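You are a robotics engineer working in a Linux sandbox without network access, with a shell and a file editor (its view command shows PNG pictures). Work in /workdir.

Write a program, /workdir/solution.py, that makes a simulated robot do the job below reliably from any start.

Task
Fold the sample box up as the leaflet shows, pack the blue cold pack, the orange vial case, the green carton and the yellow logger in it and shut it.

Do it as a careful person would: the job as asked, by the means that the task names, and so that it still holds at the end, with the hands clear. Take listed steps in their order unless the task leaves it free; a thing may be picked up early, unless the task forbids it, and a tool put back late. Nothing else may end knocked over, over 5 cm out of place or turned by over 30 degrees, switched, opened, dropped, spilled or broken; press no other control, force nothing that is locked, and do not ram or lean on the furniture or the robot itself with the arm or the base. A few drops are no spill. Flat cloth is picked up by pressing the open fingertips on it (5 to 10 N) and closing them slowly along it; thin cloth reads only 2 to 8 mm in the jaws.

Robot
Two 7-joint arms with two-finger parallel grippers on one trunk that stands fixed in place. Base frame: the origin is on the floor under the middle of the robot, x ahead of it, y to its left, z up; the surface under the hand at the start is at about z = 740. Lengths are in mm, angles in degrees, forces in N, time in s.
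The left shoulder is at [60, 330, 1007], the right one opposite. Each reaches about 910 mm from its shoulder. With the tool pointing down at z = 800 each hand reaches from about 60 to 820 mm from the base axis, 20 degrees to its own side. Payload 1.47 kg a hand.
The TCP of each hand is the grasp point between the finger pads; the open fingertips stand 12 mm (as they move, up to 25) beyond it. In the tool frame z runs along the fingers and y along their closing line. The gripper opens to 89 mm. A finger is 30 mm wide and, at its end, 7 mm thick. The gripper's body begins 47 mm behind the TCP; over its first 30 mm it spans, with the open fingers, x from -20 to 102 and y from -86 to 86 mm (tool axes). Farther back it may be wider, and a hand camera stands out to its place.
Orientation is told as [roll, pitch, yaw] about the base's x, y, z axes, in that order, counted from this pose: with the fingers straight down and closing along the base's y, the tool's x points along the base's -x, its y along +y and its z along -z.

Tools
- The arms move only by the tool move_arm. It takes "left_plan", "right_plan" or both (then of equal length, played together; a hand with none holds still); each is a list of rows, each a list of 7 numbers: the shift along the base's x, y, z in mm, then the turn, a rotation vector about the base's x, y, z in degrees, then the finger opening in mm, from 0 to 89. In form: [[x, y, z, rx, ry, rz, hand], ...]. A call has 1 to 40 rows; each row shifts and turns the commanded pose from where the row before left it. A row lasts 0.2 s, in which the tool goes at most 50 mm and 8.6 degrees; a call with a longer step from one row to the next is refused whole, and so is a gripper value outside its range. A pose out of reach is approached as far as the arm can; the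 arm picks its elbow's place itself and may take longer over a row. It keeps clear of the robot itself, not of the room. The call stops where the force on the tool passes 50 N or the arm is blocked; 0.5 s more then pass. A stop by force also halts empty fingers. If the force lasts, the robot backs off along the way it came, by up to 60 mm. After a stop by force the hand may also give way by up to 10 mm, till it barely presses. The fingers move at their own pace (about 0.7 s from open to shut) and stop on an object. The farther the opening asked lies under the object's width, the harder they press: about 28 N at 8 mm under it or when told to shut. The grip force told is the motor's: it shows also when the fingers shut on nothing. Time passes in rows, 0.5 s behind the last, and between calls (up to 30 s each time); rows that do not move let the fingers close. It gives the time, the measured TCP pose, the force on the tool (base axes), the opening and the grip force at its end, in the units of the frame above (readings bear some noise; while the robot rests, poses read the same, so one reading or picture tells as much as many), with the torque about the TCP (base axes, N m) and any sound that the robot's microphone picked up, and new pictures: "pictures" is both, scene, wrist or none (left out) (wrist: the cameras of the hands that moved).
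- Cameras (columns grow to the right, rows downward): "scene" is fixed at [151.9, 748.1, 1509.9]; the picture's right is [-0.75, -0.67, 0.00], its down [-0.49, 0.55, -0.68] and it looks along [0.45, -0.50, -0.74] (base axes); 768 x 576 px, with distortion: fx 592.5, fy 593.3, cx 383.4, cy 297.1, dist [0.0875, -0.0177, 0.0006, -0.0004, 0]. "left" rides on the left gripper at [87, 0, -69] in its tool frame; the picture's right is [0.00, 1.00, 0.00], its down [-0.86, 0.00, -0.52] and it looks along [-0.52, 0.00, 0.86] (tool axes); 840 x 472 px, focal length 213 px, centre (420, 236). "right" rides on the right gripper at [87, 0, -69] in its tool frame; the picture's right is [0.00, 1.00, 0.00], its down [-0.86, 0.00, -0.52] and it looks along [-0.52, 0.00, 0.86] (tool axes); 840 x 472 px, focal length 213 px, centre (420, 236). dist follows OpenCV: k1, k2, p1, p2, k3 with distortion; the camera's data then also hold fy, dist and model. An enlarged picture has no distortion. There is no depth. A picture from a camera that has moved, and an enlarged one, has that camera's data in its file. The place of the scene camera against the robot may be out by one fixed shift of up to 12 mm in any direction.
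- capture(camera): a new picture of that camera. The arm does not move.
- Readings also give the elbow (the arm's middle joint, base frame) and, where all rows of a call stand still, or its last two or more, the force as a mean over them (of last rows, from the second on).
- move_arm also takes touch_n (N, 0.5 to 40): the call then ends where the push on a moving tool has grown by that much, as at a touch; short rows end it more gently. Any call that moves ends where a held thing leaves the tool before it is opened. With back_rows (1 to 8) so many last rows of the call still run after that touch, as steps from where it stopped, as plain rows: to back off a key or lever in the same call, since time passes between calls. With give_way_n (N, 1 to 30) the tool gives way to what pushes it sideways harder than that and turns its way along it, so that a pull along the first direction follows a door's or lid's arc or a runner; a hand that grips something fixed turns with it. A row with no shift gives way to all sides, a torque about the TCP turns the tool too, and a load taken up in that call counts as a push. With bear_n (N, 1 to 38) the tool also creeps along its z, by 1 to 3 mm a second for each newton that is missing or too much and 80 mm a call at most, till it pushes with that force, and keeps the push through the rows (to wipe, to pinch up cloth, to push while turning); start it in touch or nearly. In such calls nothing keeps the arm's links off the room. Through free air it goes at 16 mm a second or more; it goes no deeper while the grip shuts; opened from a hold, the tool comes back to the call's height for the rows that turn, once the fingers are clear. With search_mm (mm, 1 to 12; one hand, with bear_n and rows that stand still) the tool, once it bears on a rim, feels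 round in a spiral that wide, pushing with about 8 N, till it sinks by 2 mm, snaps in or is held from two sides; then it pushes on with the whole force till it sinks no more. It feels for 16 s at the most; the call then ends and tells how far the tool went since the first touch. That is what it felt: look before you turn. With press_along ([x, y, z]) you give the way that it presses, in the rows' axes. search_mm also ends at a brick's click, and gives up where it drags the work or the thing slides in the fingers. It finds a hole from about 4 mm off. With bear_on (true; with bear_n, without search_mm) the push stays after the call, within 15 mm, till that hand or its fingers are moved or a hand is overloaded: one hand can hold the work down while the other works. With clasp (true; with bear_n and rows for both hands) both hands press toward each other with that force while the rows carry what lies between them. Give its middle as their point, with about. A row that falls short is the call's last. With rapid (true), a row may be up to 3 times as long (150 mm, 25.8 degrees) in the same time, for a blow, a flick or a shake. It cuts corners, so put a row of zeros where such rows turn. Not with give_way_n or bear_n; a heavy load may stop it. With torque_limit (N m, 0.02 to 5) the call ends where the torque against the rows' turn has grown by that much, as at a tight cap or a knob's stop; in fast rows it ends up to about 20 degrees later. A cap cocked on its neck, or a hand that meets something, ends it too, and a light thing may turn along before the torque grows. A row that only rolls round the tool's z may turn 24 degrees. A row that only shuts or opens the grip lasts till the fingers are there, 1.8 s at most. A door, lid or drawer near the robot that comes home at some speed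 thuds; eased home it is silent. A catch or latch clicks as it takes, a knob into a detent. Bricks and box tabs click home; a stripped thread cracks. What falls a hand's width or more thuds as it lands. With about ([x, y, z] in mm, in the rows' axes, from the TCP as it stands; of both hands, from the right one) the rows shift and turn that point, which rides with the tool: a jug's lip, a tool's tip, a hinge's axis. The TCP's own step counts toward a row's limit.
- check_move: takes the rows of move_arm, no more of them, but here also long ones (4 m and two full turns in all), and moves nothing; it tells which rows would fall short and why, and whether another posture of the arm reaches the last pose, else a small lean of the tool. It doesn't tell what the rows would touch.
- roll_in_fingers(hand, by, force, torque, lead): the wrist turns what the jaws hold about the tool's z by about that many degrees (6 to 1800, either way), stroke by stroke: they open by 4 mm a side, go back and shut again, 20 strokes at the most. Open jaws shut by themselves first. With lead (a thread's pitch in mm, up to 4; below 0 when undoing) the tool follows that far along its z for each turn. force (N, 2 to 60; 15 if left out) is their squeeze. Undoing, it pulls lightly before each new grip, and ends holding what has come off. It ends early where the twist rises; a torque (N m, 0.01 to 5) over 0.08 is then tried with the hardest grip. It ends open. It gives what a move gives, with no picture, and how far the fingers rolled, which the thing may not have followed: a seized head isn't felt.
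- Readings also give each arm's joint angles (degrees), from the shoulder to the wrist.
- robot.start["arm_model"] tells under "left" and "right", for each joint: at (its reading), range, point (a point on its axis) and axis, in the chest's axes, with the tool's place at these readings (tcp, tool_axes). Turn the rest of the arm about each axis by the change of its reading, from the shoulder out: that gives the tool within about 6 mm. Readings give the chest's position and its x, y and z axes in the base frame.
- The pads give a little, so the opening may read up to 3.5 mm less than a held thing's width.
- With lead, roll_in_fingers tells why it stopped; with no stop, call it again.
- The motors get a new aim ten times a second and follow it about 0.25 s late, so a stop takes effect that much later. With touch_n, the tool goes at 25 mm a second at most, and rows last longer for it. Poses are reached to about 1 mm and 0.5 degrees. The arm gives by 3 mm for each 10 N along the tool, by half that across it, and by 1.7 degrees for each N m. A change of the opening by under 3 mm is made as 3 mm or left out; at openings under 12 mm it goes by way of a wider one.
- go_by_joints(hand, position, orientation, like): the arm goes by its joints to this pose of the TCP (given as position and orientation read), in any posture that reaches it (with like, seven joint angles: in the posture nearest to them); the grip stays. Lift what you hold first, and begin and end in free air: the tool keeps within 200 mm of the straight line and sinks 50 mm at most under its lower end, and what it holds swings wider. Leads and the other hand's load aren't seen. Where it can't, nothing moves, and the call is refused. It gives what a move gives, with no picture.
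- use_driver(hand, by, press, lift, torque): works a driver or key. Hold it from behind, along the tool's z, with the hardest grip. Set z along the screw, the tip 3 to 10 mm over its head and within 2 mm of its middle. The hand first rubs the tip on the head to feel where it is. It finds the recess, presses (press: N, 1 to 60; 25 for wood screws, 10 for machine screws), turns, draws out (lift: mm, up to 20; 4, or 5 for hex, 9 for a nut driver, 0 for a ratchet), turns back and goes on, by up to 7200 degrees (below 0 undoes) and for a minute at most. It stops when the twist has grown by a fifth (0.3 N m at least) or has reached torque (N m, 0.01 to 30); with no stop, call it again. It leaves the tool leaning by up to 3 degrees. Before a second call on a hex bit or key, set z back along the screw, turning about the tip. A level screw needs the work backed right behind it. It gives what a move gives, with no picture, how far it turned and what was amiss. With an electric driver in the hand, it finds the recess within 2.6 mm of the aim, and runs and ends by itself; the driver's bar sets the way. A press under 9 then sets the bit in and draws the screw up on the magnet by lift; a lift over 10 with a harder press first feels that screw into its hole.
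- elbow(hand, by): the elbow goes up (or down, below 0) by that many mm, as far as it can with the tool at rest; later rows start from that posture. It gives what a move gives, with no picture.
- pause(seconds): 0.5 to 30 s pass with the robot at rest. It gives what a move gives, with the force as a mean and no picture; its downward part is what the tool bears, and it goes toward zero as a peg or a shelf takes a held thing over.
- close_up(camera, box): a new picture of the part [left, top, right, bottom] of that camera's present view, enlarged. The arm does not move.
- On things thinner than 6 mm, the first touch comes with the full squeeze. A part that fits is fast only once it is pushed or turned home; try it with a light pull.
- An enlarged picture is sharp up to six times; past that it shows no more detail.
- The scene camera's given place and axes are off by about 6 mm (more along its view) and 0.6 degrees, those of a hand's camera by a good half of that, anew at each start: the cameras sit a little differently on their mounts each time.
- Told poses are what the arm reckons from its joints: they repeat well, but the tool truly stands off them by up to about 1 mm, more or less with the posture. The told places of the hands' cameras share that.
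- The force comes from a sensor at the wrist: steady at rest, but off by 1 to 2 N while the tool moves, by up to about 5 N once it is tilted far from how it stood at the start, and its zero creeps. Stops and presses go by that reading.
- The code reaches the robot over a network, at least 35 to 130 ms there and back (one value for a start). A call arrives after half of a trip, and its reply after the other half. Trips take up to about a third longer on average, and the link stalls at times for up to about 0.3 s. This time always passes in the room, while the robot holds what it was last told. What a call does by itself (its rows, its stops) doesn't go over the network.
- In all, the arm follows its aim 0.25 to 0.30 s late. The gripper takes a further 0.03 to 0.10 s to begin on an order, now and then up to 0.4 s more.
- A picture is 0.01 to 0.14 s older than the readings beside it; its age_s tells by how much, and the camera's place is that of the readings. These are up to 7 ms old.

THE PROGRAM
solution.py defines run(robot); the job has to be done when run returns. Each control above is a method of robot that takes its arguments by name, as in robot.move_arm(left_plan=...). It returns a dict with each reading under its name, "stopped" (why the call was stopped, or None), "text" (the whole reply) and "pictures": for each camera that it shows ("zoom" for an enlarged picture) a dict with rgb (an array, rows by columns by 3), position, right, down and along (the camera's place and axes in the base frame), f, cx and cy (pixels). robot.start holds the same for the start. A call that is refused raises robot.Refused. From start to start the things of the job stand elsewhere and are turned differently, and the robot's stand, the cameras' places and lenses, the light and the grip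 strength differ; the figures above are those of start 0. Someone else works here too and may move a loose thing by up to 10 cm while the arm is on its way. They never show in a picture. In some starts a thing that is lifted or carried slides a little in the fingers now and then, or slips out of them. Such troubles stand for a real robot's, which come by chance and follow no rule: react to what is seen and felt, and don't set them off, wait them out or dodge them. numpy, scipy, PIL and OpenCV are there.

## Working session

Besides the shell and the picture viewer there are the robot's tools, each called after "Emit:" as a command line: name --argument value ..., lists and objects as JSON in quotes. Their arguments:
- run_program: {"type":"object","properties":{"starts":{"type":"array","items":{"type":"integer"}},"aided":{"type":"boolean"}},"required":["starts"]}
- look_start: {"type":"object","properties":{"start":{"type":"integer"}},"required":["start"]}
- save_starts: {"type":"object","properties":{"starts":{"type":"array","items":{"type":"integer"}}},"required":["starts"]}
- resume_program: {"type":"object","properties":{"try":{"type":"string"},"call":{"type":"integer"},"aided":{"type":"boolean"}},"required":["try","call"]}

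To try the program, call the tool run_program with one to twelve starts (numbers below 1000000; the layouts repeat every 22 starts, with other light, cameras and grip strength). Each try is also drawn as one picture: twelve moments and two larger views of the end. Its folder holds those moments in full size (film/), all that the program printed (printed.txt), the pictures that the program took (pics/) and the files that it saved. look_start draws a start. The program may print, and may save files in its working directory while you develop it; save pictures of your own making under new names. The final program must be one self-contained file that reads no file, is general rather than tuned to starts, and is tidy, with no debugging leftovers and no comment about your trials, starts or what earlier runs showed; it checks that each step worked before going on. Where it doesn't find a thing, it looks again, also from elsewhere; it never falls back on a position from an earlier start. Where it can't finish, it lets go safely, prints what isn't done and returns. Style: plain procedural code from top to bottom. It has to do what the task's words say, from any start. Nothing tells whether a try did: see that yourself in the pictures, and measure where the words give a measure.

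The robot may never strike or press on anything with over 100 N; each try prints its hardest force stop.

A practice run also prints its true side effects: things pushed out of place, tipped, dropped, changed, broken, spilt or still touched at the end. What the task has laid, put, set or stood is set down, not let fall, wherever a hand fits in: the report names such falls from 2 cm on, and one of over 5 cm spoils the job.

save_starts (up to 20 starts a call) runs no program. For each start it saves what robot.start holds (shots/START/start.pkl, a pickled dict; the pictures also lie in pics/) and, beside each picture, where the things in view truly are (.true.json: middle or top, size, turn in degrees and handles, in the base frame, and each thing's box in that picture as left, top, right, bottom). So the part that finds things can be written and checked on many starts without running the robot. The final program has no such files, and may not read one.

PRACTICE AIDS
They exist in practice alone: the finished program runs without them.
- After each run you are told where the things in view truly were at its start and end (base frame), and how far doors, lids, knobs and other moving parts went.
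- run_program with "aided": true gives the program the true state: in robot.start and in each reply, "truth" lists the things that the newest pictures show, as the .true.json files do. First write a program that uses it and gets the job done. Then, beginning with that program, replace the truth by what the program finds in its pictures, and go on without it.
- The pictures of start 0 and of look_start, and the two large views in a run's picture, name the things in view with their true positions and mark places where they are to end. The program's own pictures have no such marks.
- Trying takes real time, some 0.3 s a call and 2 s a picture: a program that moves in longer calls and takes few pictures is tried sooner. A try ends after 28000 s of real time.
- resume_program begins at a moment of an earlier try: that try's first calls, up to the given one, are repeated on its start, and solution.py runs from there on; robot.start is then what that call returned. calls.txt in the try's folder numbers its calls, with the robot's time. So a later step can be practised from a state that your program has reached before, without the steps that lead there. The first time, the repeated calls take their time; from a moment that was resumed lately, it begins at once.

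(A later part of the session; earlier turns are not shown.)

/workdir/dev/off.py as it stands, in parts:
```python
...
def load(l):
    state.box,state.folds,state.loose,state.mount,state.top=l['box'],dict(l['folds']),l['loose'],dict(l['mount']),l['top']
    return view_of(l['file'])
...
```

View /workdir/tmp/a.png

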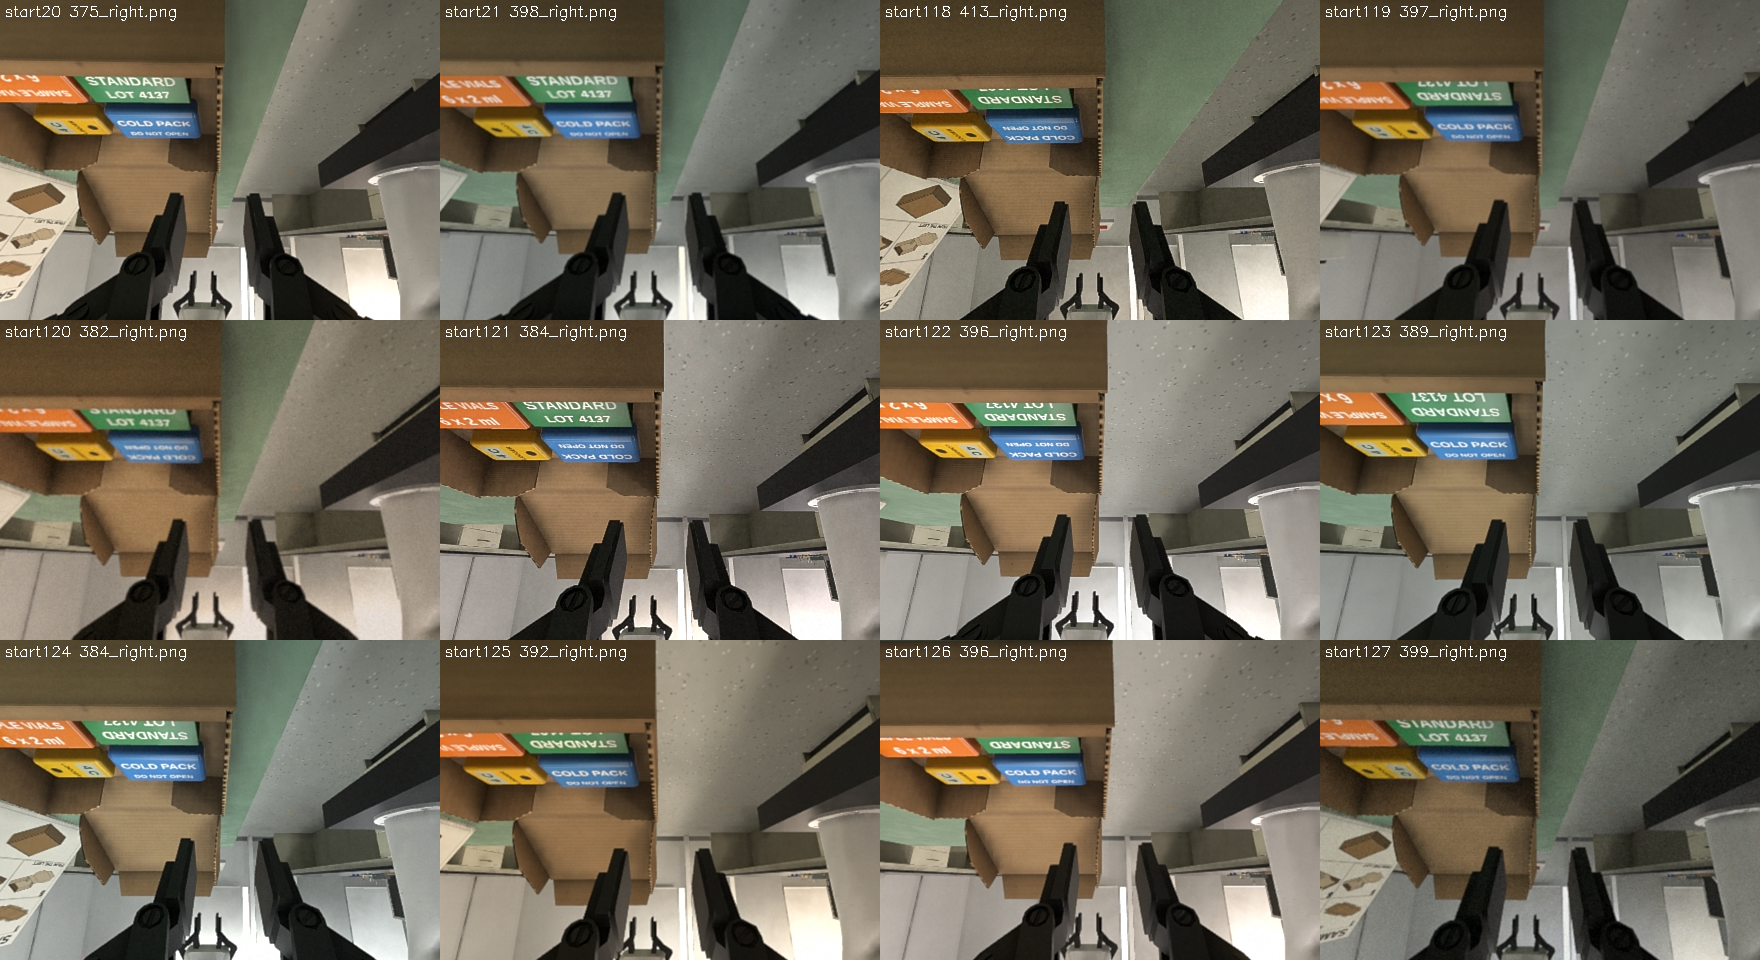

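View /workdir/runs/080_start20/film.png

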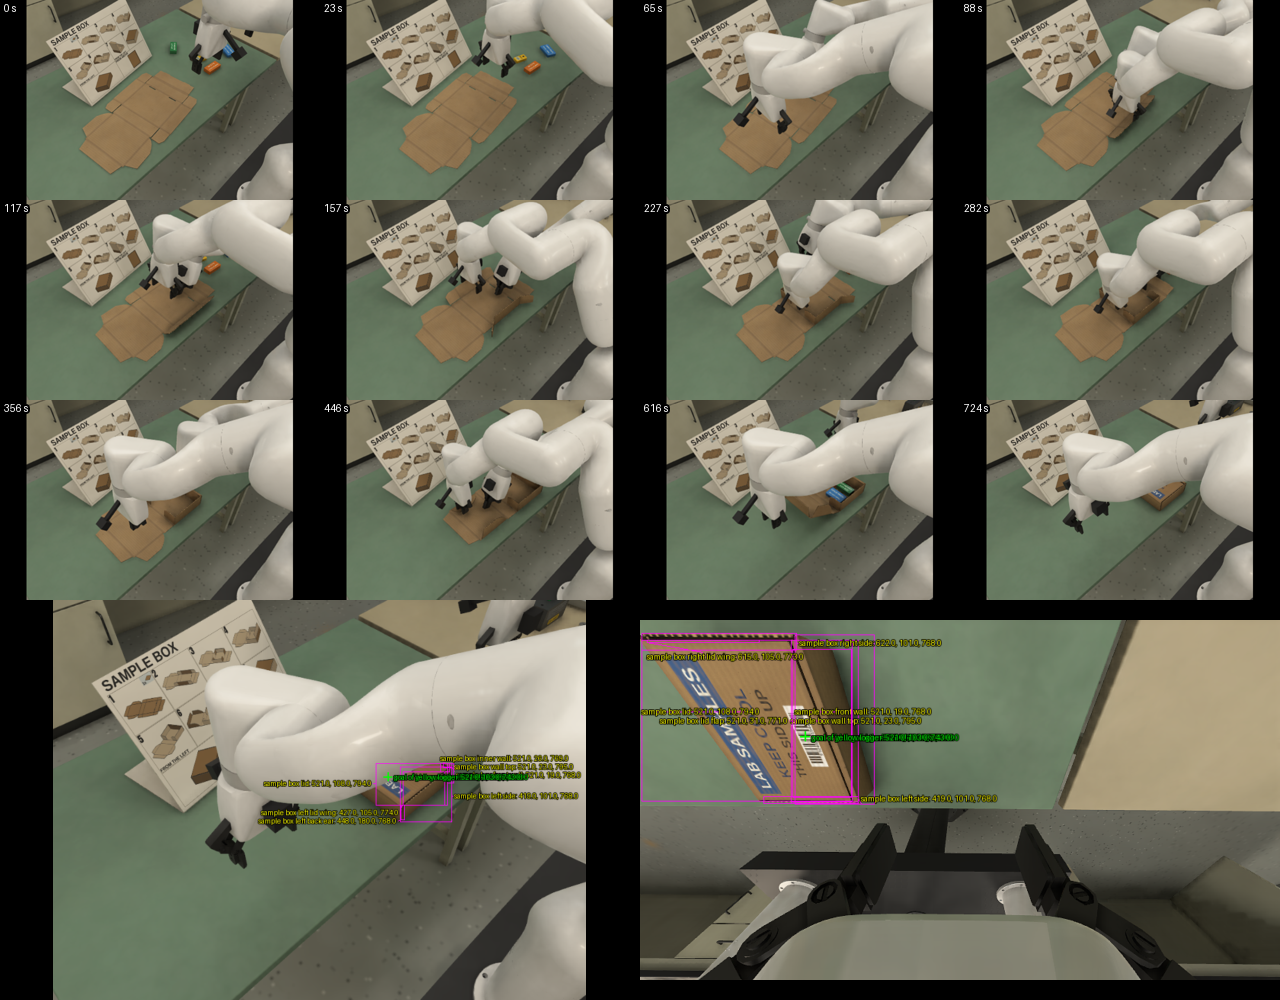

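```bash
cd /workdir && python3 - <<'E'
import glob,cv2,numpy as np,json,re
ds=sorted(glob.glob('/workdir/runs/080_*'),key=lambda d:int(d.split('start')[-1]))
out=[]
for d in ds:
    p=sorted(glob.glob(d+'/pics/*right.png'),key=lambda f:int(f.split('/')[-1].split('_')[0]))
    im=cv2.imread(p[-1])[0:300,60:500].copy(); cv2.putText(im,d.split('_')[-1],(4,16),0,.5,(255,255,255),1); out.append(im)
    q=sorted(glob.glob(d+'/pics/*.json'),key=lambda f:int(f.split('/')[-1].split('_')[0]))
    s=''
    for f in q:
        if 'true' in f or 'scene' in f: continue
        j=json.load(open(f)); h='L' if 'left' in f else 'r'
        pos=j.get('position'); s+=f"{h}{pos[2]-740:.0f} " if h=='r' else 'L '
    print(d.split('_')[-1], len(q), s)
cv2.imwrite('/workdir/tmp/a.png',np.vstack([np.hstack(out[i:i+4]) for i in range(0,12,4)]))
E
head -c 600 runs/080_start20/calls.txt
```

```text
start20 63 L r310 L L L r282 r322 r320 r216 r154 L L L r157 L L L L L L L r201 r199 r200 r175 r173 r221 r229 r220 r155 L L L L L L r123 L r222 r220 r173 r166 r176 r220 r175 r168 r177 r221 r175 r169 r179 r220 r175 r168 r179 r176 r177 r177 r123 r118 r118 r190 
start21 67 L r351 L L L r282 r321 r320 r156 L L L L r157 L L L L L L L L r203 r202 r200 r175 r174 r221 r231 r220 r156 L L L L L L L L L r125 L r222 r221 r172 r167 r177 r221 r174 r169 r179 r220 r176 r168 r178 r220 r176 r168 r179 r176 r177 r178 r124 r120 r120 r192 
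start118 74 L r306 L L L r282 r322 r320 r158 L L L r158 L L L L L L L L r200 r201 r200 r174 r174 r221 r229 r221 r157 L L L L L L L r124 L r220 r221 r174 r221 r282 r201 r201 r201 r167 r176 r222 r174 r220 r280 r201 r201 r201 r168 r178 r221 r176 r169 r177 r221 r175 r169 r179 r176 r178 r177 r123 r121 r121 r191 
start119 69 L r399 L L L r282 r321 r322 r191 r156 L L L r157 L L L L L L L r201 r201 r200 r175 r170 r174 r223 r229 r221 r156 L L L L L L r123 L r221 r221 r174 r167 r176 r221 r175 r221 r282 r201 r201 r201 r168 r178 r222 r174 r169 r178 r221 r177 r169 r177 r176 r178 r178 r123 r121 r121 r191 
start120 64 L r384 L L L r282 r322 r321 r184 r156 L L L L r156 L L L L L L L r201 r202 r202 r173 r173 r222 r229 r220 r156 L L L L L L r124 L r221 r221 r173 r167 r176 r221 r174 r168 r178 r220 r176 r168 r179 r221 r176 r169 r178 r177 r177 r179 r122 r121 r121 r191 
start121 68 L r313 L L L r282 r320 r322 r281 r321 r202 r198 r201 r185 r156 L L L r156 L L L L L L L r202 r202 r202 r174 r175 r221 r230 r220 r157 L L L L L L r124 L r220 r221 r174 r167 r177 r221 r175 r169 r178 r220 r175 r169 r177 r221 r175 r169 r178 r176 r177 r178 r123 r122 r122 r192 
start122 72 L r391 L L L r282 r320 r322 r157 L L L r157 L L L L L L L r202 r200 r202 r174 r173 r221 r230 r221 r156 L L L L L L r124 L r222 r221 r174 r168 r176 r221 r174 r221 r282 r201 r202 r201 r220 r282 r201 r201 r201 r169 r177 r221 r175 r168 r179 r220 r176 r168 r178 r176 r177 r179 r123 r121 r121 r190 
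start123 68 L r388 L L L r282 r321 r321 r190 r156 L L L r157 L L L L L L L r201 r201 r202 r174 r175 r221 r227 r221 r157 L L L L L L r124 L r222 r221 r173 r220 r280 r202 r201 r202 r167 r176 r221 r175 r168 r178 r222 r174 r169 r178 r221 r175 r170 r180 r176 r177 r178 r124 r120 r120 r191 
start124 67 L r360 L L L r282 r321 r320 r193 r282 r214 r201 r210 r158 L L L r156 L L L L L L L r201 r201 r201 r174 r174 r221 r229 r221 r156 L L L L L L r124 L r220 r221 r175 r167 r177 r222 r174 r169 r177 r222 r175 r170 r179 r221 r175 r169 r179 r176 r178 r178 r123 r120 r120 r191 
start125 68 L r330 L L L r282 r321 r320 r211 r157 L L L r156 L L L L L L L r201 r202 r200 r176 r173 r221 r229 r222 r154 L L L L L L r123 L r222 r221 r173 r168 r176 r221 r176 r221 r281 r202 r200 r201 r168 r178 r221 r174 r169 r178 r220 r176 r169 r179 r177 r177 r178 r122 r121 r121 r190 
start126 66 L r385 L L L r281 r322 r320 r186 r220 r157 L L L L r156 L L L L L L L r202 r202 r202 r175 r175 r221 r228 r221 r156 L L L L L L r124 L r219 r222 r173 r167 r176 r222 r174 r168 r177 r222 r175 r174 r169 r178 r221 r174 r169 r178 r176 r177 r178 r123 r121 r121 r192 
start127 68 L r393 L L L r282 r322 r322 r174 r282 r201 r201 r201 r208 r155 L L L r157 L L L L L L L r200 r200 r200 r174 r174 r222 r228 r221 r156 L L L L L L r123 L r220 r221 r174 r167 r176 r221 r175 r168 r177 r222 r174 r168 r179 r221 r175 r170 r178 r176 r177 r179 r123 r120 r120 r191 
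1 5.2 s go_by_joints
2 11.1 s go_by_joints
3 16.4 s move_arm
4 16.4 s capture
5 19.6 s move_arm
6 19.7 s capture
7 22.8 s move_arm
8 22.8 s capture
9 25.7 s move_arm
10 31.1 s move_arm
11 31.1 s capture
12 34.2 s move_arm
13 34.3 s capture
14 37.5 s move_arm
15 37.6 s capture
16 38.8 s move_arm
17 43.8 s move_arm
18 43.9 s capture
19 45.6 s move_arm
20 47.3 s move_arm
21 50.3 s move_arm
22 52.1 s move_arm
23 54.2 s move_arm
24 55.2 s move_arm
25 58.6 s move_arm
26 59.6 s move_arm
27 60.8 s move_arm
28 64.6 s move_arm
29 64.7 s capture
30 66.2 s move_arm
31 69.4 s move_arm
32 70.8 s move_arm
33
```

View /workdir/tmp/a.png

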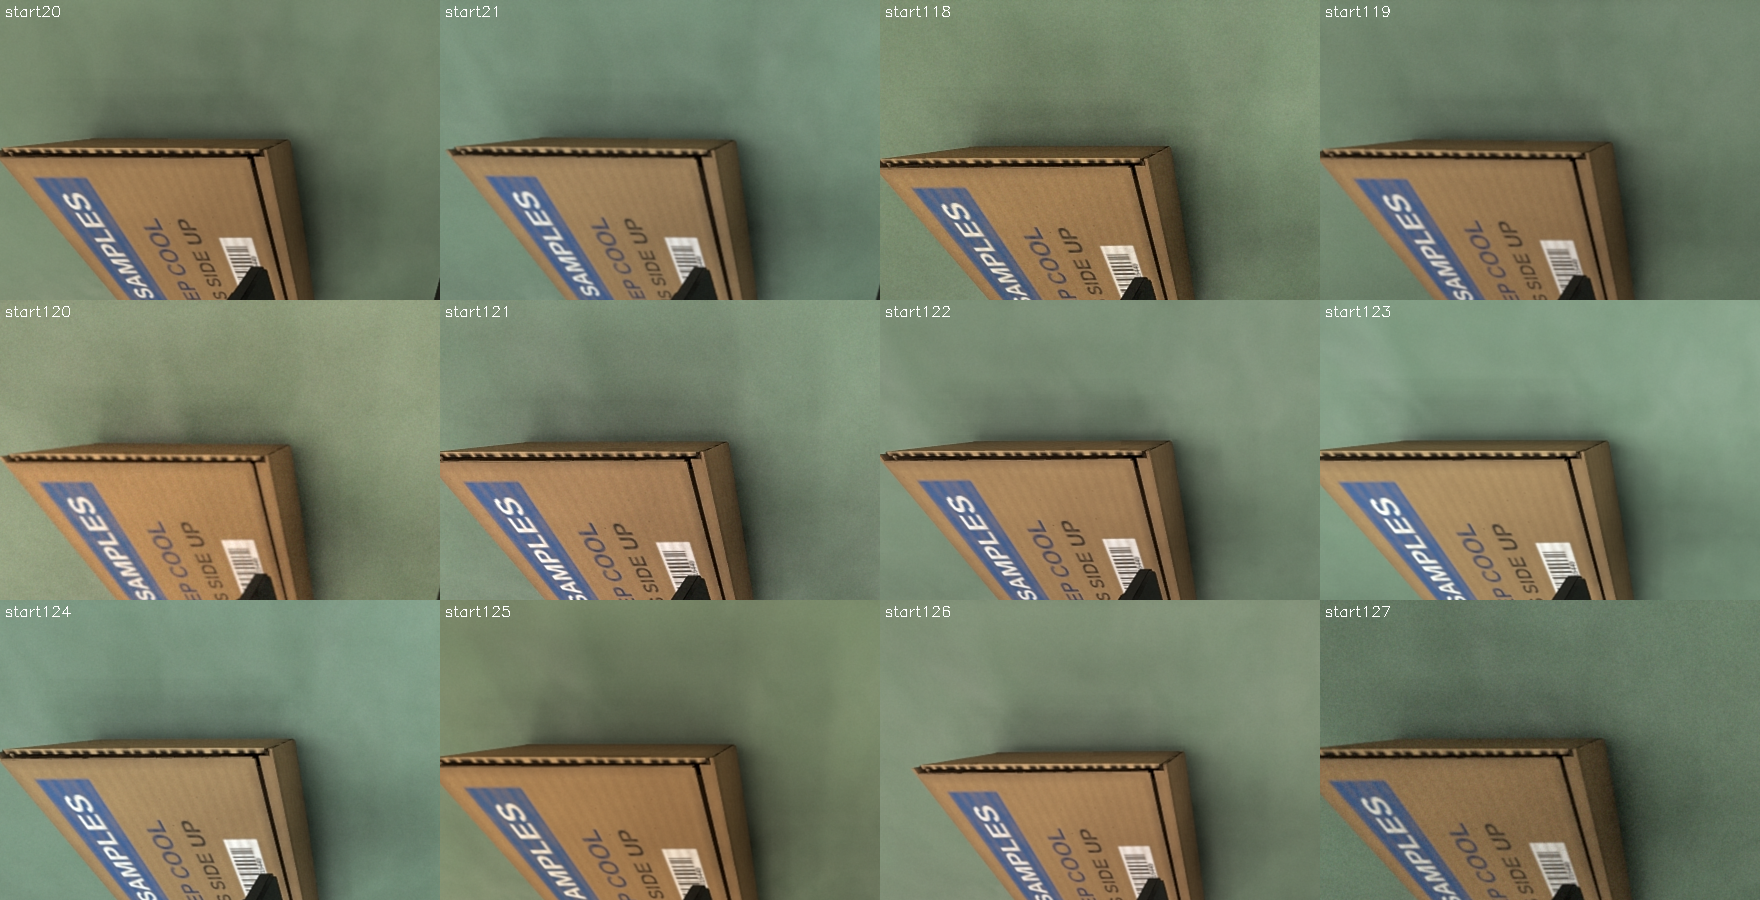

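```bash
cd /workdir && cat > tmp/ev.py <<'E'
import glob,cv2,numpy as np,json,re,sys
ds=sorted(glob.glob(f'/workdir/runs/{sys.argv[1]}_*'),key=lambda d:int(d.split('start')[-1]))
out=[]
for d in ds:
    calls=[l.split() for l in open(d+'/calls.txt')]
    caps=[(int(c[0]),float(c[1])) for c in calls if c[3]=='capture']
    q=[f for f in sorted(glob.glob(d+'/pics/*.png'),key=lambda f:int(f.split('/')[-1].split('_')[0])) if not f.split('/')[-1].startswith('000')]
    assert len(q)==len(caps),(len(q),len(caps))
    H=[json.load(open(f[:-3]+'json'))['position'][2]-740 if 'right' in f else 0 for f in q]
    for i in range(6,len(q)):
        if 275<H[i]<288:
            k=i-1 if not 217<H[i-1]<224 or i<12 else i-2
            print(d.split('_')[-1],'search at call',caps[i][0],'t',caps[i][1],'calls since look',caps[k+1][0]-caps[k][0], 'h',round(H[k]))
            for f in (q[k],q[i+1]):
                im=cv2.resize(cv2.imread(f)[0:400,120:720],None,fx=.6,fy=.6); cv2.putText(im,d.split('_')[-1]+' '+f.split('/')[-1],(4,16),0,.5,(255,255,255),1); out.append(im)
while len(out)%4: out.append(out[0]*0)
cv2.imwrite('/workdir/tmp/a.png',np.vstack([np.hstack(out[i:i+4]) for i in range(0,len(out),4)]))
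E
python3 tmp/ev.py 080
```

```text
start118 search at call 262 t 545.1 calls since look 8 h 174
start118 search at call 298 t 596.4 calls since look 9 h 174
start119 search at call 284 t 569.3 calls since look 8 h 175
start121 search at call 18 t 44.1 calls since look 3 h 322
start122 search at call 265 t 542.6 calls since look 8 h 174
start122 search at call 283 t 568.5 calls since look 10 h 201
start123 search at call 256 t 520.6 calls since look 8 h 173
start124 search at call 25 t 52.1 calls since look 7 h 193
start125 search at call 277 t 562.2 calls since look 7 h 176
start127 search at call 25 t 52.2 calls since look 7 h 174
```

View /workdir/tmp/a.png

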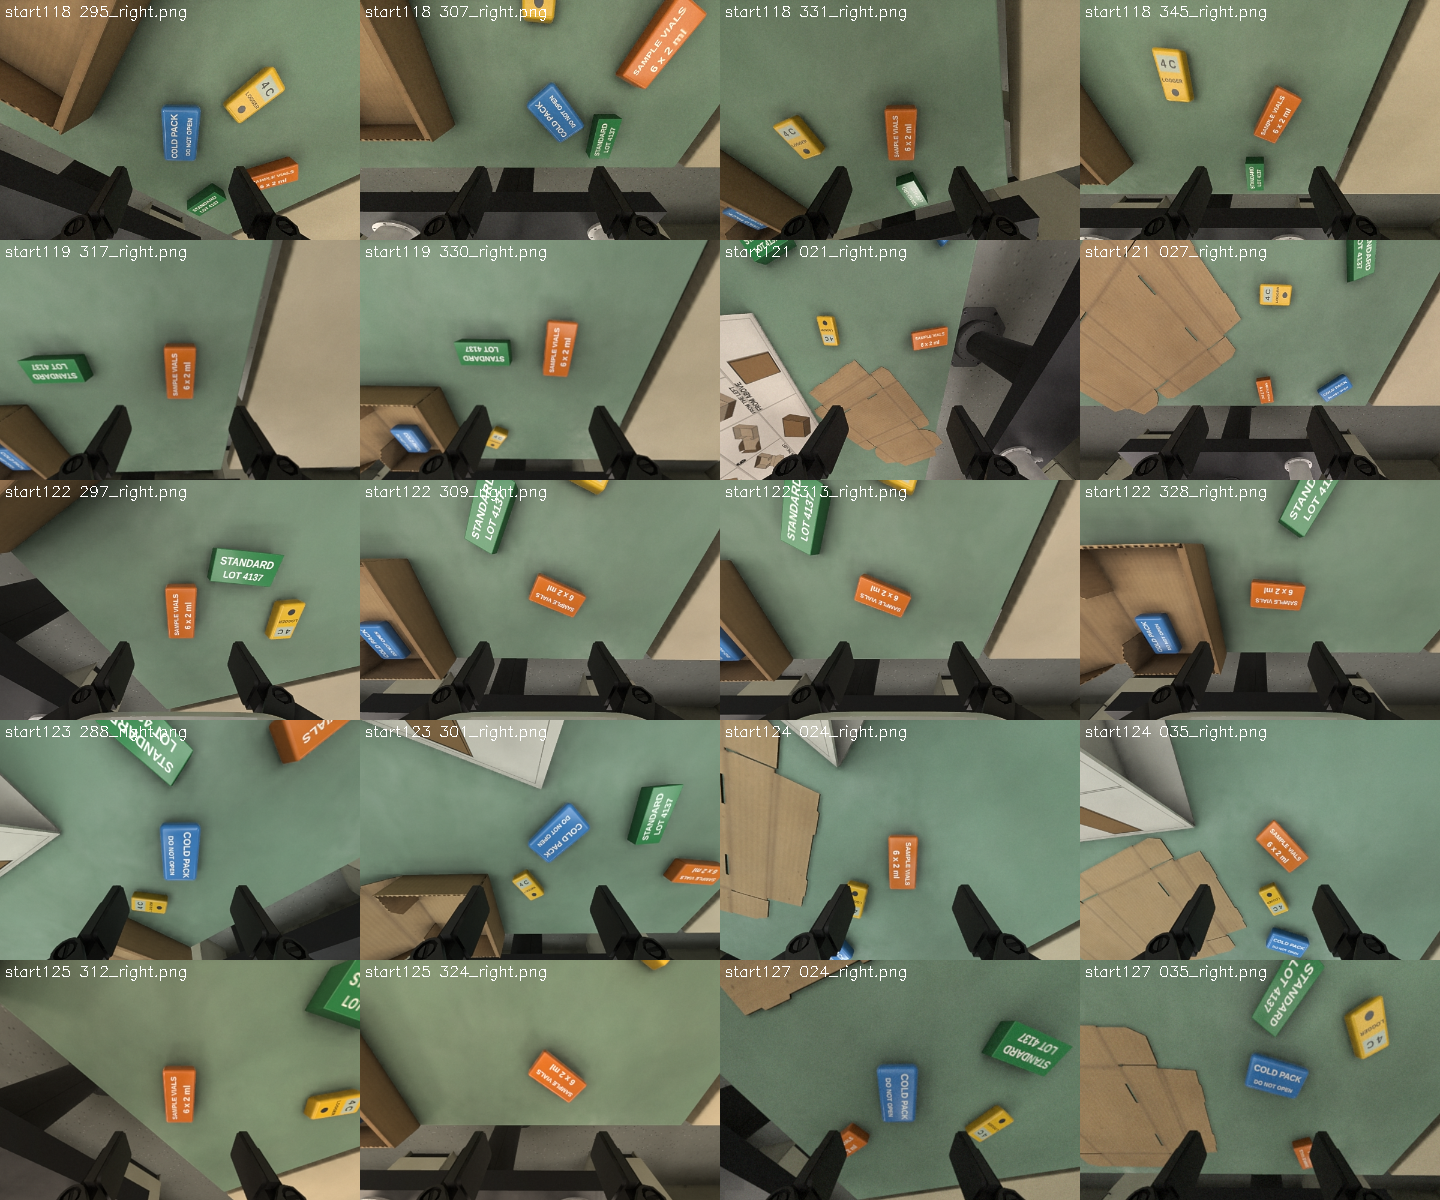

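```bash
cd /workdir && for r in 071 074; do for d in runs/$r*; do n=$(grep -c LOST $d/log.txt); if [ $n -gt 0 ]; then echo "-- $(basename $d)"; grep -B2 "LOST" $d/log.txt | grep "LOST\|STOP\|SOUND" | sed -e 's/  */ /g' | cut -c1-170; fi; done; done
```

```text
-- 071_start88
 STOP 311 stopped in row 7 (right hand): the held thing left the tool; the commanded pose is now the measured one
 LOST o #313 in carry w33.2 f0.0 tip[ -2.4 -150.9 37.4]
 STOP 329 stopped in row 5 (right hand): the held thing left the tool; the commanded pose is now the measured one
 LOST o #331 in carry w33.2 f0.0 tip[ 26.3 -145.7 37.7]
 STOP 398 stopped in row 10 (right hand): the held thing left the tool; the commanded pose is now the measured one
 LOST y #400 in carry w26.5 f0.0 tip[ 26.2 -145. 38.5]
-- 071_start91
 STOP 277 stopped in row 8 (right hand): the held thing left the tool; the commanded pose is now the measured one
 LOST g #279 in carry w31.2 f0.0 tip[ -24.7 -145.2 37.9]
-- 071_start97
 LOST o #290 in take w32.8 f0.0 tip[ 155.3 -356.5 3. ]
 STOP 306 stopped in row 12 (right hand): the held thing left the tool; the commanded pose is now the measured one
 LOST o #308 in carry w33.2 f0.0 tip[ 26.7 -145.2 38.1]
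-- 074_start102
 LOST o #23 in take w52.8 f0.0 tip[ 49.2 -328.2 4.7]
 STOP 266 stopped in row 3 (right hand): the held thing left the tool; the commanded pose is now the measured one
 LOST b #268 in carry w42.8 f0.0 tip[ 35.5 -206.3 36.6]
 STOP 303 stopped in row 8 (right hand): the held thing left the tool; the commanded pose is now the measured one
 LOST o #305 in carry w31.9 f0.1 tip[ 25.5 -145. 37.1]
-- 074_start103
 STOP 286 stopped in row 7 (right hand): the held thing left the tool; the commanded pose is now the measured one
 LOST o #288 in carry w32.3 f0.1 tip[ 26. -143.9 36.7]
-- 074_start105
 STOP 23 stopped in row 5 (right hand): the held thing left the tool; the commanded pose is now the measured one
 LOST b #25 in carry w43.3 f0.0 tip[ 27.7 -383.8 37.6]
-- 074_start110
 LOST o #24 in take w32.9 f0.1 tip[-211.4 -224.1 3.1]
```

```bash
cd /workdir; cmp solution.py runs/080_start20/solution.py && echo same
```

```text
same
```

Emit:
run_program --starts '[128,129,132,133,134,135,136,137,138,139,159,161]'

```text
start 128: the program ran to its end; ended at 790 s after 416 calls; force stops 0; side effects: none; picture: runs/081_start128/film.png
truly, at the start (base frame, mm): sample box middle [639.0, 51.0, 741.0], turned 29.0 degrees; blue cold pack middle [565.0, -183.0, 750.0], turned -19.0 degrees; sample box inside top [638.0, 53.0, 743.0], turned 29.0 degrees; orange vial case middle [515.0, -317.0, 751.0], turned -120.0 degrees; green carton middle [734.0, -221.0, 751.0], turned 93.0 degrees; yellow logger middle [616.0, -257.0, 749.0], turned 88.0 degrees; sample box left back ear middle [475.0, 83.0, 741.0], turned to 0.0 degrees (shut 90.0, open 0.0); sample box left side middle [527.0, -11.0, 741.0], turned to 0.0 degrees (shut 90.0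, open 0.0); sample box left lid wing middle [432.0, 182.0, 741.0], turned to 0.0 degrees (shut 90.0, open 0.0); sample box back wall middle [586.0, 146.0, 741.0], turned to -0.0 degrees (shut 90.0, open 0.0); sample box lid middle [536.0, 236.0, 741.0], turned to 0.0 degrees (shut 90.0, open 0.0); sample box left front ear middle [579.0, -105.0, 741.0], turned to -0.0 degrees (shut 90.0, open 0.0); sample box front wall middle [691.0, -43.0, 741.0], turned to -0.0 degrees (shut 90.0, open 0.0); sample box lid flap middle [489.0, 322.0, 741.0], turned to 0.0 degrees (shut 90.0, open 0.0); sample box right back ear middle [699.0, 208.0, 741.0], turned to 0.0 degrees (shut 90.0, open 0.0); sample box wall top middle [706.0, -69.0, 741.0], turned to -0.0 degrees (shut 90.0, open 0.0)
truly, at the end (base frame, mm): sample box middle [523.0, 103.0, 741.0], turned 0.0 degrees; blue cold pack middle [484.0, 134.0, 753.0], turned -180.0 degrees; sample box inside top [523.0, 104.0, 743.0], turned 0.0 degrees; green carton middle [479.0, 73.0, 754.0], turned 1.0 degrees; yellow logger middle [570.0, 139.0, 752.0], turned 90.0 degrees; sample box wall top middle [523.0, 24.0, 795.0], turned to 90.1 degrees (shut 90.0, open 0.0); sample box front wall middle [523.0, 21.0, 768.0], turned to 89.5 degrees (shut 90.0, open 0.0); sample box inner wall middle [523.0, 28.0, 768.0], turned to 89.1 degrees (shut 90.0, open 0.0); sample box lid flap middle [523.0, 32.0, 770.0], turned to 87.8 degrees (shut 90.0, open 0.0); sample box right front ear middle [595.0, 25.0, 768.0], turned to 89.6 degrees (shut 90.0, open 0.0); sample box lid middle [523.0, 109.0, 793.0], turned to 92.1 degrees (shut 90.0, open 0.0); sample box left lid wing middle [429.0, 105.0, 773.0], turned to 99.5 degrees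 (shut 90.0, open 0.0); sample box left side middle [421.0, 102.0, 768.0], turned to 90.2 degrees (shut 90.0, open 0.0); sample box right lid wing middle [617.0, 106.0, 773.0], turned to 95.9 degrees (shut 90.0, open 0.0); sample box right side middle [624.0, 103.0, 768.0], turned to 89.3 degrees (shut 90.0, open 0.0); sample box left back ear middle [450.0, 181.0, 768.0], turned to 89.6 degrees (shut 90.0, open 0.0)
truly, parts that move: sample box left back ear turns from 90 (shut) to 0 (open) degrees: 0 at the start, -64.3 to 158.5 on the way, 89.6 at the end; sample box left side turns from 90 (shut) to 0 (open) degrees: 0 at the start, 0 to 156.5 on the way, 90.2 at the end; sample box left lid wing turns from 90 (shut) to 0 (open) degrees: 0 at the start, 0 to 167.1 on the way, 99.5 at the end; sample box back wall turns from 90 (shut) to 0 (open) degrees: -0 at the start, -0.4 to 90.5 on the way, 88.6 at the end; sample box lid turns from 90 (shut) to 0 (open) degrees: 0 at the start, -0.2 to 92.1 on the way, 92.1 at the end; sample box left front ear turns from 90 (shut) to 0 (open) degrees: -0 at the start, -64.3 to 158.7 on the way, 89.6 at the end; sample box front wall turns from 90 (shut) to 0 (open) degrees: -0 at the start, -0 to 90.6 on the way, 89.5 at the end; sample box lid flap turns from 90 (shut) to 0 (open) degrees: 0 at the start, 0 to 107.4 on the way, 87.8 at the end
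The box is folded, packed and shut.

start 129: the program ran to its end; ended at 718 s after 348 calls; force stops 0; side effects: none; picture: runs/081_start129/film.png
truly, at the start (base frame, mm): sample box middle [496.0, 255.0, 741.0], turned -2.0 degrees; blue cold pack middle [653.0, -217.0, 750.0], turned 114.0 degrees; sample box inside top [496.0, 257.0, 743.0], turned -2.0 degrees; orange vial case middle [599.0, -128.0, 751.0], turned -174.0 degrees; green carton middle [547.0, -43.0, 751.0], turned -107.0 degrees; yellow logger middle [797.0, -39.0, 749.0], turned -59.0 degrees; sample box left front ear middle [365.0, 151.0, 741.0], turned to -0.0 degrees (shut 90.0, open 0.0); sample box front wall middle [493.0, 147.0, 741.0], turned to -0.0 degrees (shut 90.0, open 0.0); sample box left side middle [368.0, 258.0, 741.0], turned to -0.0 degrees (shut 90.0, open 0.0); sample box wall top middle [492.0, 117.0, 741.0], turned to -0.0 degrees (shut 90.0, open 0.0); sample box inner wall middle [491.0, 88.0, 741.0], turned to -0.0 degrees (shut 90.0, open 0.0); sample box left back ear middle [371.0, 366.0, 741.0], turned to 0.0 degrees (shut 90.0, open 0.0); sample box back wall middle [499.0, 363.0, 741.0], turned to -0.0 degrees (shut 90.0, open 0.0); sample box right front ear middle [621.0, 144.0, 741.0], turned to -0.0 degrees (shut 90.0, open 0.0); sample box right side middle [624.0, 252.0, 741.0], turned to 0.0 degrees (shut 90.0, open 0.0); sample box right back ear middle [627.0, 359.0, 741.0], turned to 0.0 degrees (shut 90.0, open 0.0)
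truly, at the end (base frame, mm): sample box middle [524.0, 99.0, 741.0], turned -1.0 degrees; blue cold pack middle [486.0, 130.0, 753.0], turned 179.0 degrees; sample box inside top [524.0, 101.0, 743.0], turned -1.0 degrees; orange vial case middle [565.0, 72.0, 754.0], turned 179.0 degrees; yellow logger middle [570.0, 134.0, 752.0], turned -91.0 degrees; sample box wall top middle [523.0, 21.0, 794.0], turned to 92.6 degrees (shut 90.0, open 0.0); sample box front wall middle [523.0, 17.0, 768.0], turned to 89.5 degrees (shut 90.0, open 0.0); sample box inner wall middle [523.0, 24.0, 768.0], turned to 86.7 degrees (shut 90.0, open 0.0); sample box lid flap middle [523.0, 29.0, 770.0], turned to 86.5 degrees (shut 90.0, open 0.0); sample box right front ear middle [595.0, 20.0, 768.0], turned to 89.6 degrees (shut 90.0, open 0.0); sample box lid middle [524.0, 106.0, 793.0], turned to 93.3 degrees (shut 90.0, open 0.0); sample box left lid wing middle [430.0, 104.0, 773.0], turned to 99.6 degrees (shut 90.0, open 0.0); sample box left side middle [422.0, 100.0, 768.0], turned to 90.2 degrees (shut 90.0, open 0.0); sample box right lid wing middle [619.0, 102.0, 773.0], turned to 95.0 degrees (shut 90.0, open 0.0); sample box right side middle [625.0, 98.0, 768.0], turned to 89.7 degrees (shut 90.0, open 0.0); sample box left back ear middle [452.0, 178.0, 768.0], turned to 89.5 degrees (shut 90.0, open 0.0)
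truly, parts that move: sample box left front ear turns from 90 (shut) to 0 (open) degrees: -0 at the start, -67.2 to 157.8 on the way, 89.6 at the end; sample box front wall turns from 90 (shut) to 0 (open) degrees: -0 at the start, -0 to 90.6 on the way, 89.5 at the end; sample box left side turns from 90 (shut) to 0 (open) degrees: -0 at the start, -0 to 157.4 on the way, 90.2 at the end; sample box wall top turns from 90 (shut) to 0 (open) degrees: -0 at the start, -0 to 97.9 on the way, 92.6 at the end; sample box inner wall turns from 90 (shut) to 0 (open) degrees: -0 at the start, -0 to 106.6 on the way, 86.7 at the end; sample box left back ear turns from 90 (shut) to 0 (open) degrees: 0 at the start, -67.2 to 159.2 on the way, 89.5 at the end; sample box back wall turns from 90 (shut) to 0 (open) degrees: -0 at the start, -0.3 to 90.5 on the way, 87.7 at the end; sample box right front ear turns from 90 (shut) to 0 (open) degrees: -0 at the start, -27.9 to 156.4 on the way, 89.6 at the end
The box is folded, packed and shut.

start 132: the program ran to its end; ended at 793 s after 399 calls; force stops 0; side effects: none; picture: runs/081_start132/film.png
truly, at the start (base frame, mm): sample box middle [604.0, 249.0, 741.0], turned 14.0 degrees; blue cold pack middle [544.0, -255.0, 750.0], turned 129.0 degrees; sample box inside top [603.0, 251.0, 743.0], turned 14.0 degrees; orange vial case middle [453.0, -21.0, 751.0], turned 39.0 degrees; green carton middle [608.0, -47.0, 751.0], turned -112.0 degrees; yellow logger middle [711.0, 16.0, 749.0], turned 68.0 degrees; sample box left side middle [479.0, 218.0, 741.0], turned to 0.0 degrees (shut 90.0, open 0.0); sample box left back ear middle [453.0, 322.0, 741.0], turned to 0.0 degrees (shut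 90.0, open 0.0); sample box left front ear middle [506.0, 113.0, 741.0], turned to -0.0 degrees (shut 90.0, open 0.0); sample box back wall middle [577.0, 354.0, 741.0], turned to -0.0 degrees (shut 90.0, open 0.0); sample box left lid wing middle [437.0, 428.0, 741.0], turned to 0.0 degrees (shut 90.0, open 0.0); sample box front wall middle [630.0, 144.0, 741.0], turned to -0.0 degrees (shut 90.0, open 0.0); sample box wall top middle [637.0, 115.0, 741.0], turned to -0.0 degrees (shut 90.0, open 0.0); sample box lid middle [552.0, 454.0, 741.0], turned to 0.0 degrees (shut 90.0, open 0.0); sample box inner wall middle [644.0, 87.0, 741.0], turned to -0.0 degrees (shut 90.0, open 0.0); sample box right side middle [728.0, 280.0, 741.0], turned to 0.0 degrees (shut 90.0, open 0.0)
truly, at the end (base frame, mm): sample box middle [522.0, 100.0, 741.0], turned 0.0 degrees; blue cold pack middle [482.0, 130.0, 753.0], turned -180.0 degrees; sample box inside top [522.0, 102.0, 743.0], turned 0.0 degrees; yellow logger middle [567.0, 136.0, 752.0], turned 91.0 degrees; sample box wall top middle [522.0, 21.0, 794.0], turned to 92.4 degrees (shut 90.0, open 0.0); sample box front wall middle [523.0, 18.0, 768.0], turned to 89.5 degrees (shut 90.0, open 0.0); sample box inner wall middle [522.0, 25.0, 768.0], turned to 86.9 degrees (shut 90.0, open 0.0); sample box lid flap middle [522.0, 30.0, 769.0], turned to 86.3 degrees (shut 90.0, open 0.0); sample box right front ear middle [595.0, 22.0, 768.0], turned to 89.6 degrees (shut 90.0, open 0.0); sample box lid middle [522.0, 107.0, 793.0], turned to 93.5 degrees (shut 90.0, open 0.0); sample box left lid wing middle [428.0, 103.0, 773.0], turned to 99.2 degrees (shut 90.0, open 0.0); sample box left side middle [421.0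, 99.0, 768.0], turned to 90.3 degrees (shut 90.0, open 0.0); sample box right lid wing middle [617.0, 105.0, 772.0], turned to 95.9 degrees (shut 90.0, open 0.0); sample box right side middle [624.0, 101.0, 768.0], turned to 89.7 degrees (shut 90.0, open 0.0); sample box left back ear middle [449.0, 178.0, 768.0], turned to 89.5 degrees (shut 90.0, open 0.0); sample box back wall middle [521.0, 182.0, 768.0], turned to 87.7 degrees (shut 90.0, open 0.0)
truly, parts that move: sample box left side turns from 90 (shut) to 0 (open) degrees: 0 at the start, 0 to 157.5 on the way, 90.3 at the end; sample box left back ear turns from 90 (shut) to 0 (open) degrees: 0 at the start, -67.3 to 160.2 on the way, 89.5 at the end; sample box left front ear turns from 90 (shut) to 0 (open) degrees: -0 at the start, -67.4 to 157.8 on the way, 89.6 at the end; sample box back wall turns from 90 (shut) to 0 (open) degrees: -0 at the start, -0.3 to 90.5 on the way, 87.7 at the end; sample box left lid wing turns from 90 (shut) to 0 (open) degrees: 0 at the start, 0 to 166.6 on the way, 99.2 at the end; sample box front wall turns from 90 (shut) to 0 (open) degrees: -0 at the start, -0 to 90.6 on the way, 89.5 at the end; sample box wall top turns from 90 (shut) to 0 (open) degrees: -0 at the start, -0 to 98.3 on the way, 92.4 at the end; sample box lid turns from 90 (shut) to 0 (open) degrees: 0 at the start, -0.3 to 93.5 on the way, 93.5 at the end
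The box is folded, packed and shut.

start 133: the program ran to its end; ended at 702 s after 355 calls; force stops 0; side effects: none; picture: runs/081_start133/film.png
truly, at the start (base frame, mm): sample box middle [634.0, 112.0, 741.0], turned 21.0 degrees; blue cold pack middle [660.0, -182.0, 750.0], turned 108.0 degrees; sample box inside top [633.0, 114.0, 743.0], turned 21.0 degrees; orange vial case middle [542.0, -132.0, 751.0], turned -21.0 degrees; green carton middle [480.0, -244.0, 751.0], turned -81.0 degrees; yellow logger middle [550.0, -245.0, 749.0], turned 167.0 degrees; sample box left back ear middle [476.0, 168.0, 741.0], turned to 0.0 degrees (shut 90.0, open 0.0); sample box left lid wing middle [449.0, 272.0, 741.0], turned to 0.0 degrees (shut 90.0, open 0.0); sample box left side middle [514.0, 67.0, 741.0], turned to 0.0 degrees (shut 90.0, open 0.0); sample box back wall middle [596.0, 214.0, 741.0], turned to -0.0 degrees (shut 90.0, open 0.0); sample box left front ear middle [552.0, -33.0, 741.0], turned to -0.0 degrees (shut 90.0, open 0.0); sample box lid middle [560.0, 310.0, 741.0], turned to 0.0 degrees (shut 90.0, open 0.0); sample box lid flap middle [525.0, 402.0, 741.0], turned to 0.0 degrees (shut 90.0, open 0.0); sample box front wall middle [672.0, 11.0, 741.0], turned to -0.0 degrees (shut 90.0, open 0.0); sample box inner wall middle [693.0, -45.0, 741.0], turned to -0.0 degrees (shut 90.0, open 0.0); sample box right back ear middle [716.0, 258.0, 741.0], turned to 0.0 degrees (shut 90.0, open 0.0)
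truly, at the end (base frame, mm): sample box middle [522.0, 101.0, 741.0], turned 0.0 degrees; blue cold pack middle [482.0, 132.0, 753.0], turned -180.0 degrees; sample box inside top [522.0, 103.0, 743.0], turned 0.0 degrees; sample box wall top middle [523.0, 23.0, 794.0], turned to 92.3 degrees (shut 90.0, open 0.0); sample box front wall middle [523.0, 19.0, 768.0], turned to 89.5 degrees (shut 90.0, open 0.0); sample box inner wall middle [523.0, 26.0, 768.0], turned to 86.9 degrees (shut 90.0, open 0.0); sample box lid flap middle [523.0, 31.0, 770.0], turned to 86.6 degrees (shut 90.0, open 0.0); sample box right front ear middle [595.0, 23.0, 768.0], turned to 89.6 degrees (shut 90.0, open 0.0); sample box lid middle [522.0, 108.0, 793.0], turned to 93.2 degrees (shut 90.0, open 0.0); sample box left lid wing middle [429.0, 105.0, 773.0], turned to 99.4 degrees (shut 90.0, open 0.0); sample box left side middle [421.0, 100.0, 768.0], turned to 90.2 degrees (shut 90.0, open 0.0); sample box right lid wing middle [617.0, 106.0, 773.0], turned to 96.0 degrees (shut 90.0, open 0.0); sample box right side middle [624.0, 102.0, 768.0], turned to 89.6 degrees (shut 90.0, open 0.0); sample box left back ear middle [450.0, 179.0, 768.0], turned to 89.5 degrees (shut 90.0, open 0.0); sample box back wall middle [522.0, 184.0, 768.0], turned to 87.7 degrees (shut 90.0, open 0.0); sample box right back ear middle [594.0, 180.0, 768.0], turned to 89.5 degrees (shut 90.0, open 0.0)
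truly, parts that move: sample box left back ear turns from 90 (shut) to 0 (open) degrees: 0 at the start, -64.6 to 158.4 on the way, 89.5 at the end; sample box left lid wing turns from 90 (shut) to 0 (open) degrees: 0 at the start, 0 to 167 on the way, 99.4 at the end; sample box left side turns from 90 (shut) to 0 (open) degrees: 0 at the start, 0 to 156.6 on the way, 90.2 at the end; sample box back wall turns from 90 (shut) to 0 (open) degrees: -0 at the start, -0.2 to 90.5 on the way, 87.7 at the end; sample box left front ear turns from 90 (shut) to 0 (open) degrees: -0 at the start, -64.7 to 160.2 on the way, 89.6 at the end; sample box lid turns from 90 (shut) to 0 (open) degrees: 0 at the start, -0.1 to 93.2 on the way, 93.2 at the end; sample box lid flap turns from 90 (shut) to 0 (open) degrees: 0 at the start, 0 to 106.4 on the way, 86.6 at the end; sample box front wall turns from 90 (shut) to 0 (open) degrees: -0 at the start, -0 to 90.6 on the way, 89.5 at the end
The box is folded, packed and shut.

start 134: the program ran to its end; ended at 733 s after 370 calls; force stops 0; side effects: none; picture: runs/081_start134/film.png
truly, at the start (base frame, mm): sample box middle [575.0, 99.0, 741.0], turned 14.0 degrees; blue cold pack middle [610.0, -240.0, 750.0], turned -127.0 degrees; sample box inside top [575.0, 101.0, 743.0], turned 14.0 degrees; orange vial case middle [466.0, -117.0, 751.0], turned 153.0 degrees; green carton middle [722.0, -162.0, 751.0], turned -172.0 degrees; yellow logger middle [777.0, -251.0, 749.0], turned -8.0 degrees; sample box left side middle [451.0, 69.0, 741.0], turned to 0.0 degrees (shut 90.0, open 0.0); sample box left back ear middle [425.0, 173.0, 741.0], turned to 0.0 degrees (shut 90.0, open 0.0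); sample box back wall middle [550.0, 204.0, 741.0], turned to -0.0 degrees (shut 90.0, open 0.0); sample box left front ear middle [477.0, -36.0, 741.0], turned to -0.0 degrees (shut 90.0, open 0.0); sample box left lid wing middle [410.0, 280.0, 741.0], turned to 0.0 degrees (shut 90.0, open 0.0); sample box front wall middle [601.0, -6.0, 741.0], turned to -0.0 degrees (shut 90.0, open 0.0); sample box lid middle [525.0, 304.0, 741.0], turned to -0.0 degrees (shut 90.0, open 0.0); sample box wall top middle [609.0, -35.0, 741.0], turned to -0.0 degrees (shut 90.0, open 0.0); sample box inner wall middle [616.0, -63.0, 741.0], turned to -0.0 degrees (shut 90.0, open 0.0); sample box right side middle [700.0, 130.0, 741.0], turned to 0.0 degrees (shut 90.0, open 0.0)
truly, at the end (base frame, mm): sample box middle [524.0, 101.0, 741.0], turned 0.0 degrees; blue cold pack middle [483.0, 133.0, 753.0], turned -180.0 degrees; sample box inside top [524.0, 103.0, 743.0], turned 0.0 degrees; green carton middle [480.0, 70.0, 754.0], turned 180.0 degrees; yellow logger middle [568.0, 137.0, 752.0], turned -90.0 degrees; sample box wall top middle [524.0, 23.0, 794.0], turned to 90.9 degrees (shut 90.0, open 0.0); sample box front wall middle [524.0, 19.0, 768.0], turned to 89.5 degrees (shut 90.0, open 0.0); sample box inner wall middle [524.0, 26.0, 768.0], turned to 88.3 degrees (shut 90.0, open 0.0); sample box lid flap middle [524.0, 31.0, 771.0], turned to 86.8 degrees (shut 90.0, open 0.0); sample box right front ear middle [596.0, 23.0, 768.0], turned to 89.6 degrees (shut 90.0, open 0.0); sample box lid middle [524.0, 108.0, 794.0], turned to 93.0 degrees (shut 90.0, open 0.0); sample box left lid wing middle [430.0, 105.0, 773.0], turned to 98.2 degrees (shut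 90.0, open 0.0); sample box left side middle [422.0, 101.0, 768.0], turned to 89.9 degrees (shut 90.0, open 0.0); sample box right lid wing middle [619.0, 105.0, 773.0], turned to 95.7 degrees (shut 90.0, open 0.0); sample box right side middle [625.0, 101.0, 768.0], turned to 89.5 degrees (shut 90.0, open 0.0); sample box left back ear middle [452.0, 180.0, 768.0], turned to 89.5 degrees (shut 90.0, open 0.0)
truly, parts that move: sample box left side turns from 90 (shut) to 0 (open) degrees: 0 at the start, 0 to 156.2 on the way, 89.9 at the end; sample box left back ear turns from 90 (shut) to 0 (open) degrees: 0 at the start, -63.2 to 159 on the way, 89.5 at the end; sample box back wall turns from 90 (shut) to 0 (open) degrees: -0 at the start, -0.4 to 90.5 on the way, 87.7 at the end; sample box left front ear turns from 90 (shut) to 0 (open) degrees: -0 at the start, -63.3 to 159.9 on the way, 89.6 at the end; sample box left lid wing turns from 90 (shut) to 0 (open) degrees: 0 at the start, 0 to 165 on the way, 98.2 at the end; sample box front wall turns from 90 (shut) to 0 (open) degrees: -0 at the start, -0 to 90.6 on the way, 89.5 at the end; sample box lid turns from 90 (shut) to 0 (open) degrees: -0 at the start, -0.3 to 93 on the way, 93 at the end; sample box wall top turns from 90 (shut) to 0 (open) degrees: -0 at the start, -0 to 97.5 on the way, 90.9 at the end
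The box is folded, packed and shut.

start 135: the program ran to its end; ended at 216 s after 98 calls; force stops 1, the hardest at 50 N; side effects: none; picture: runs/081_start135/film.png
truly, at the start (base frame, mm): sample box middle [503.0, 209.0, 741.0], turned 8.0 degrees; blue cold pack middle [540.0, -72.0, 750.0], turned -56.0 degrees; sample box inside top [503.0, 210.0, 743.0], turned 8.0 degrees; orange vial case middle [736.0, -145.0, 751.0], turned 52.0 degrees; green carton middle [419.0, -120.0, 751.0], turned 38.0 degrees; yellow logger middle [466.0, -248.0, 749.0], turned 24.0 degrees; sample box left side middle [376.0, 190.0, 741.0], turned to 0.0 degrees (shut 90.0, open 0.0); sample box left front ear middle [392.0, 84.0, 741.0], turned to -0.0 degrees (shut 90.0, open 0.0); sample box front wall middle [519.0, 102.0, 741.0], turned to -0.0 degrees (shut 90.0, open 0.0); sample box left back ear middle [360.0, 296.0, 741.0], turned to 0.0 degrees (shut 90.0, open 0.0); sample box back wall middle [487.0, 316.0, 741.0], turned to -0.0 degrees (shut 90.0, open 0.0); sample box wall top middle [523.0, 72.0, 741.0], turned to -0.0 degrees (shut 90.0, open 0.0); sample box inner wall middle [527.0, 43.0, 741.0], turned to -0.0 degrees (shut 90.0, open 0.0); sample box right side middle [630.0, 228.0, 741.0], turned to 0.0 degrees (shut 90.0, open 0.0); sample box right front ear middle [645.0, 121.0, 741.0], turned to -0.0 degrees (shut 90.0, open 0.0); sample box left lid wing middle [355.0, 404.0, 741.0], turned to 0.0 degrees (shut 90.0, open 0.0)
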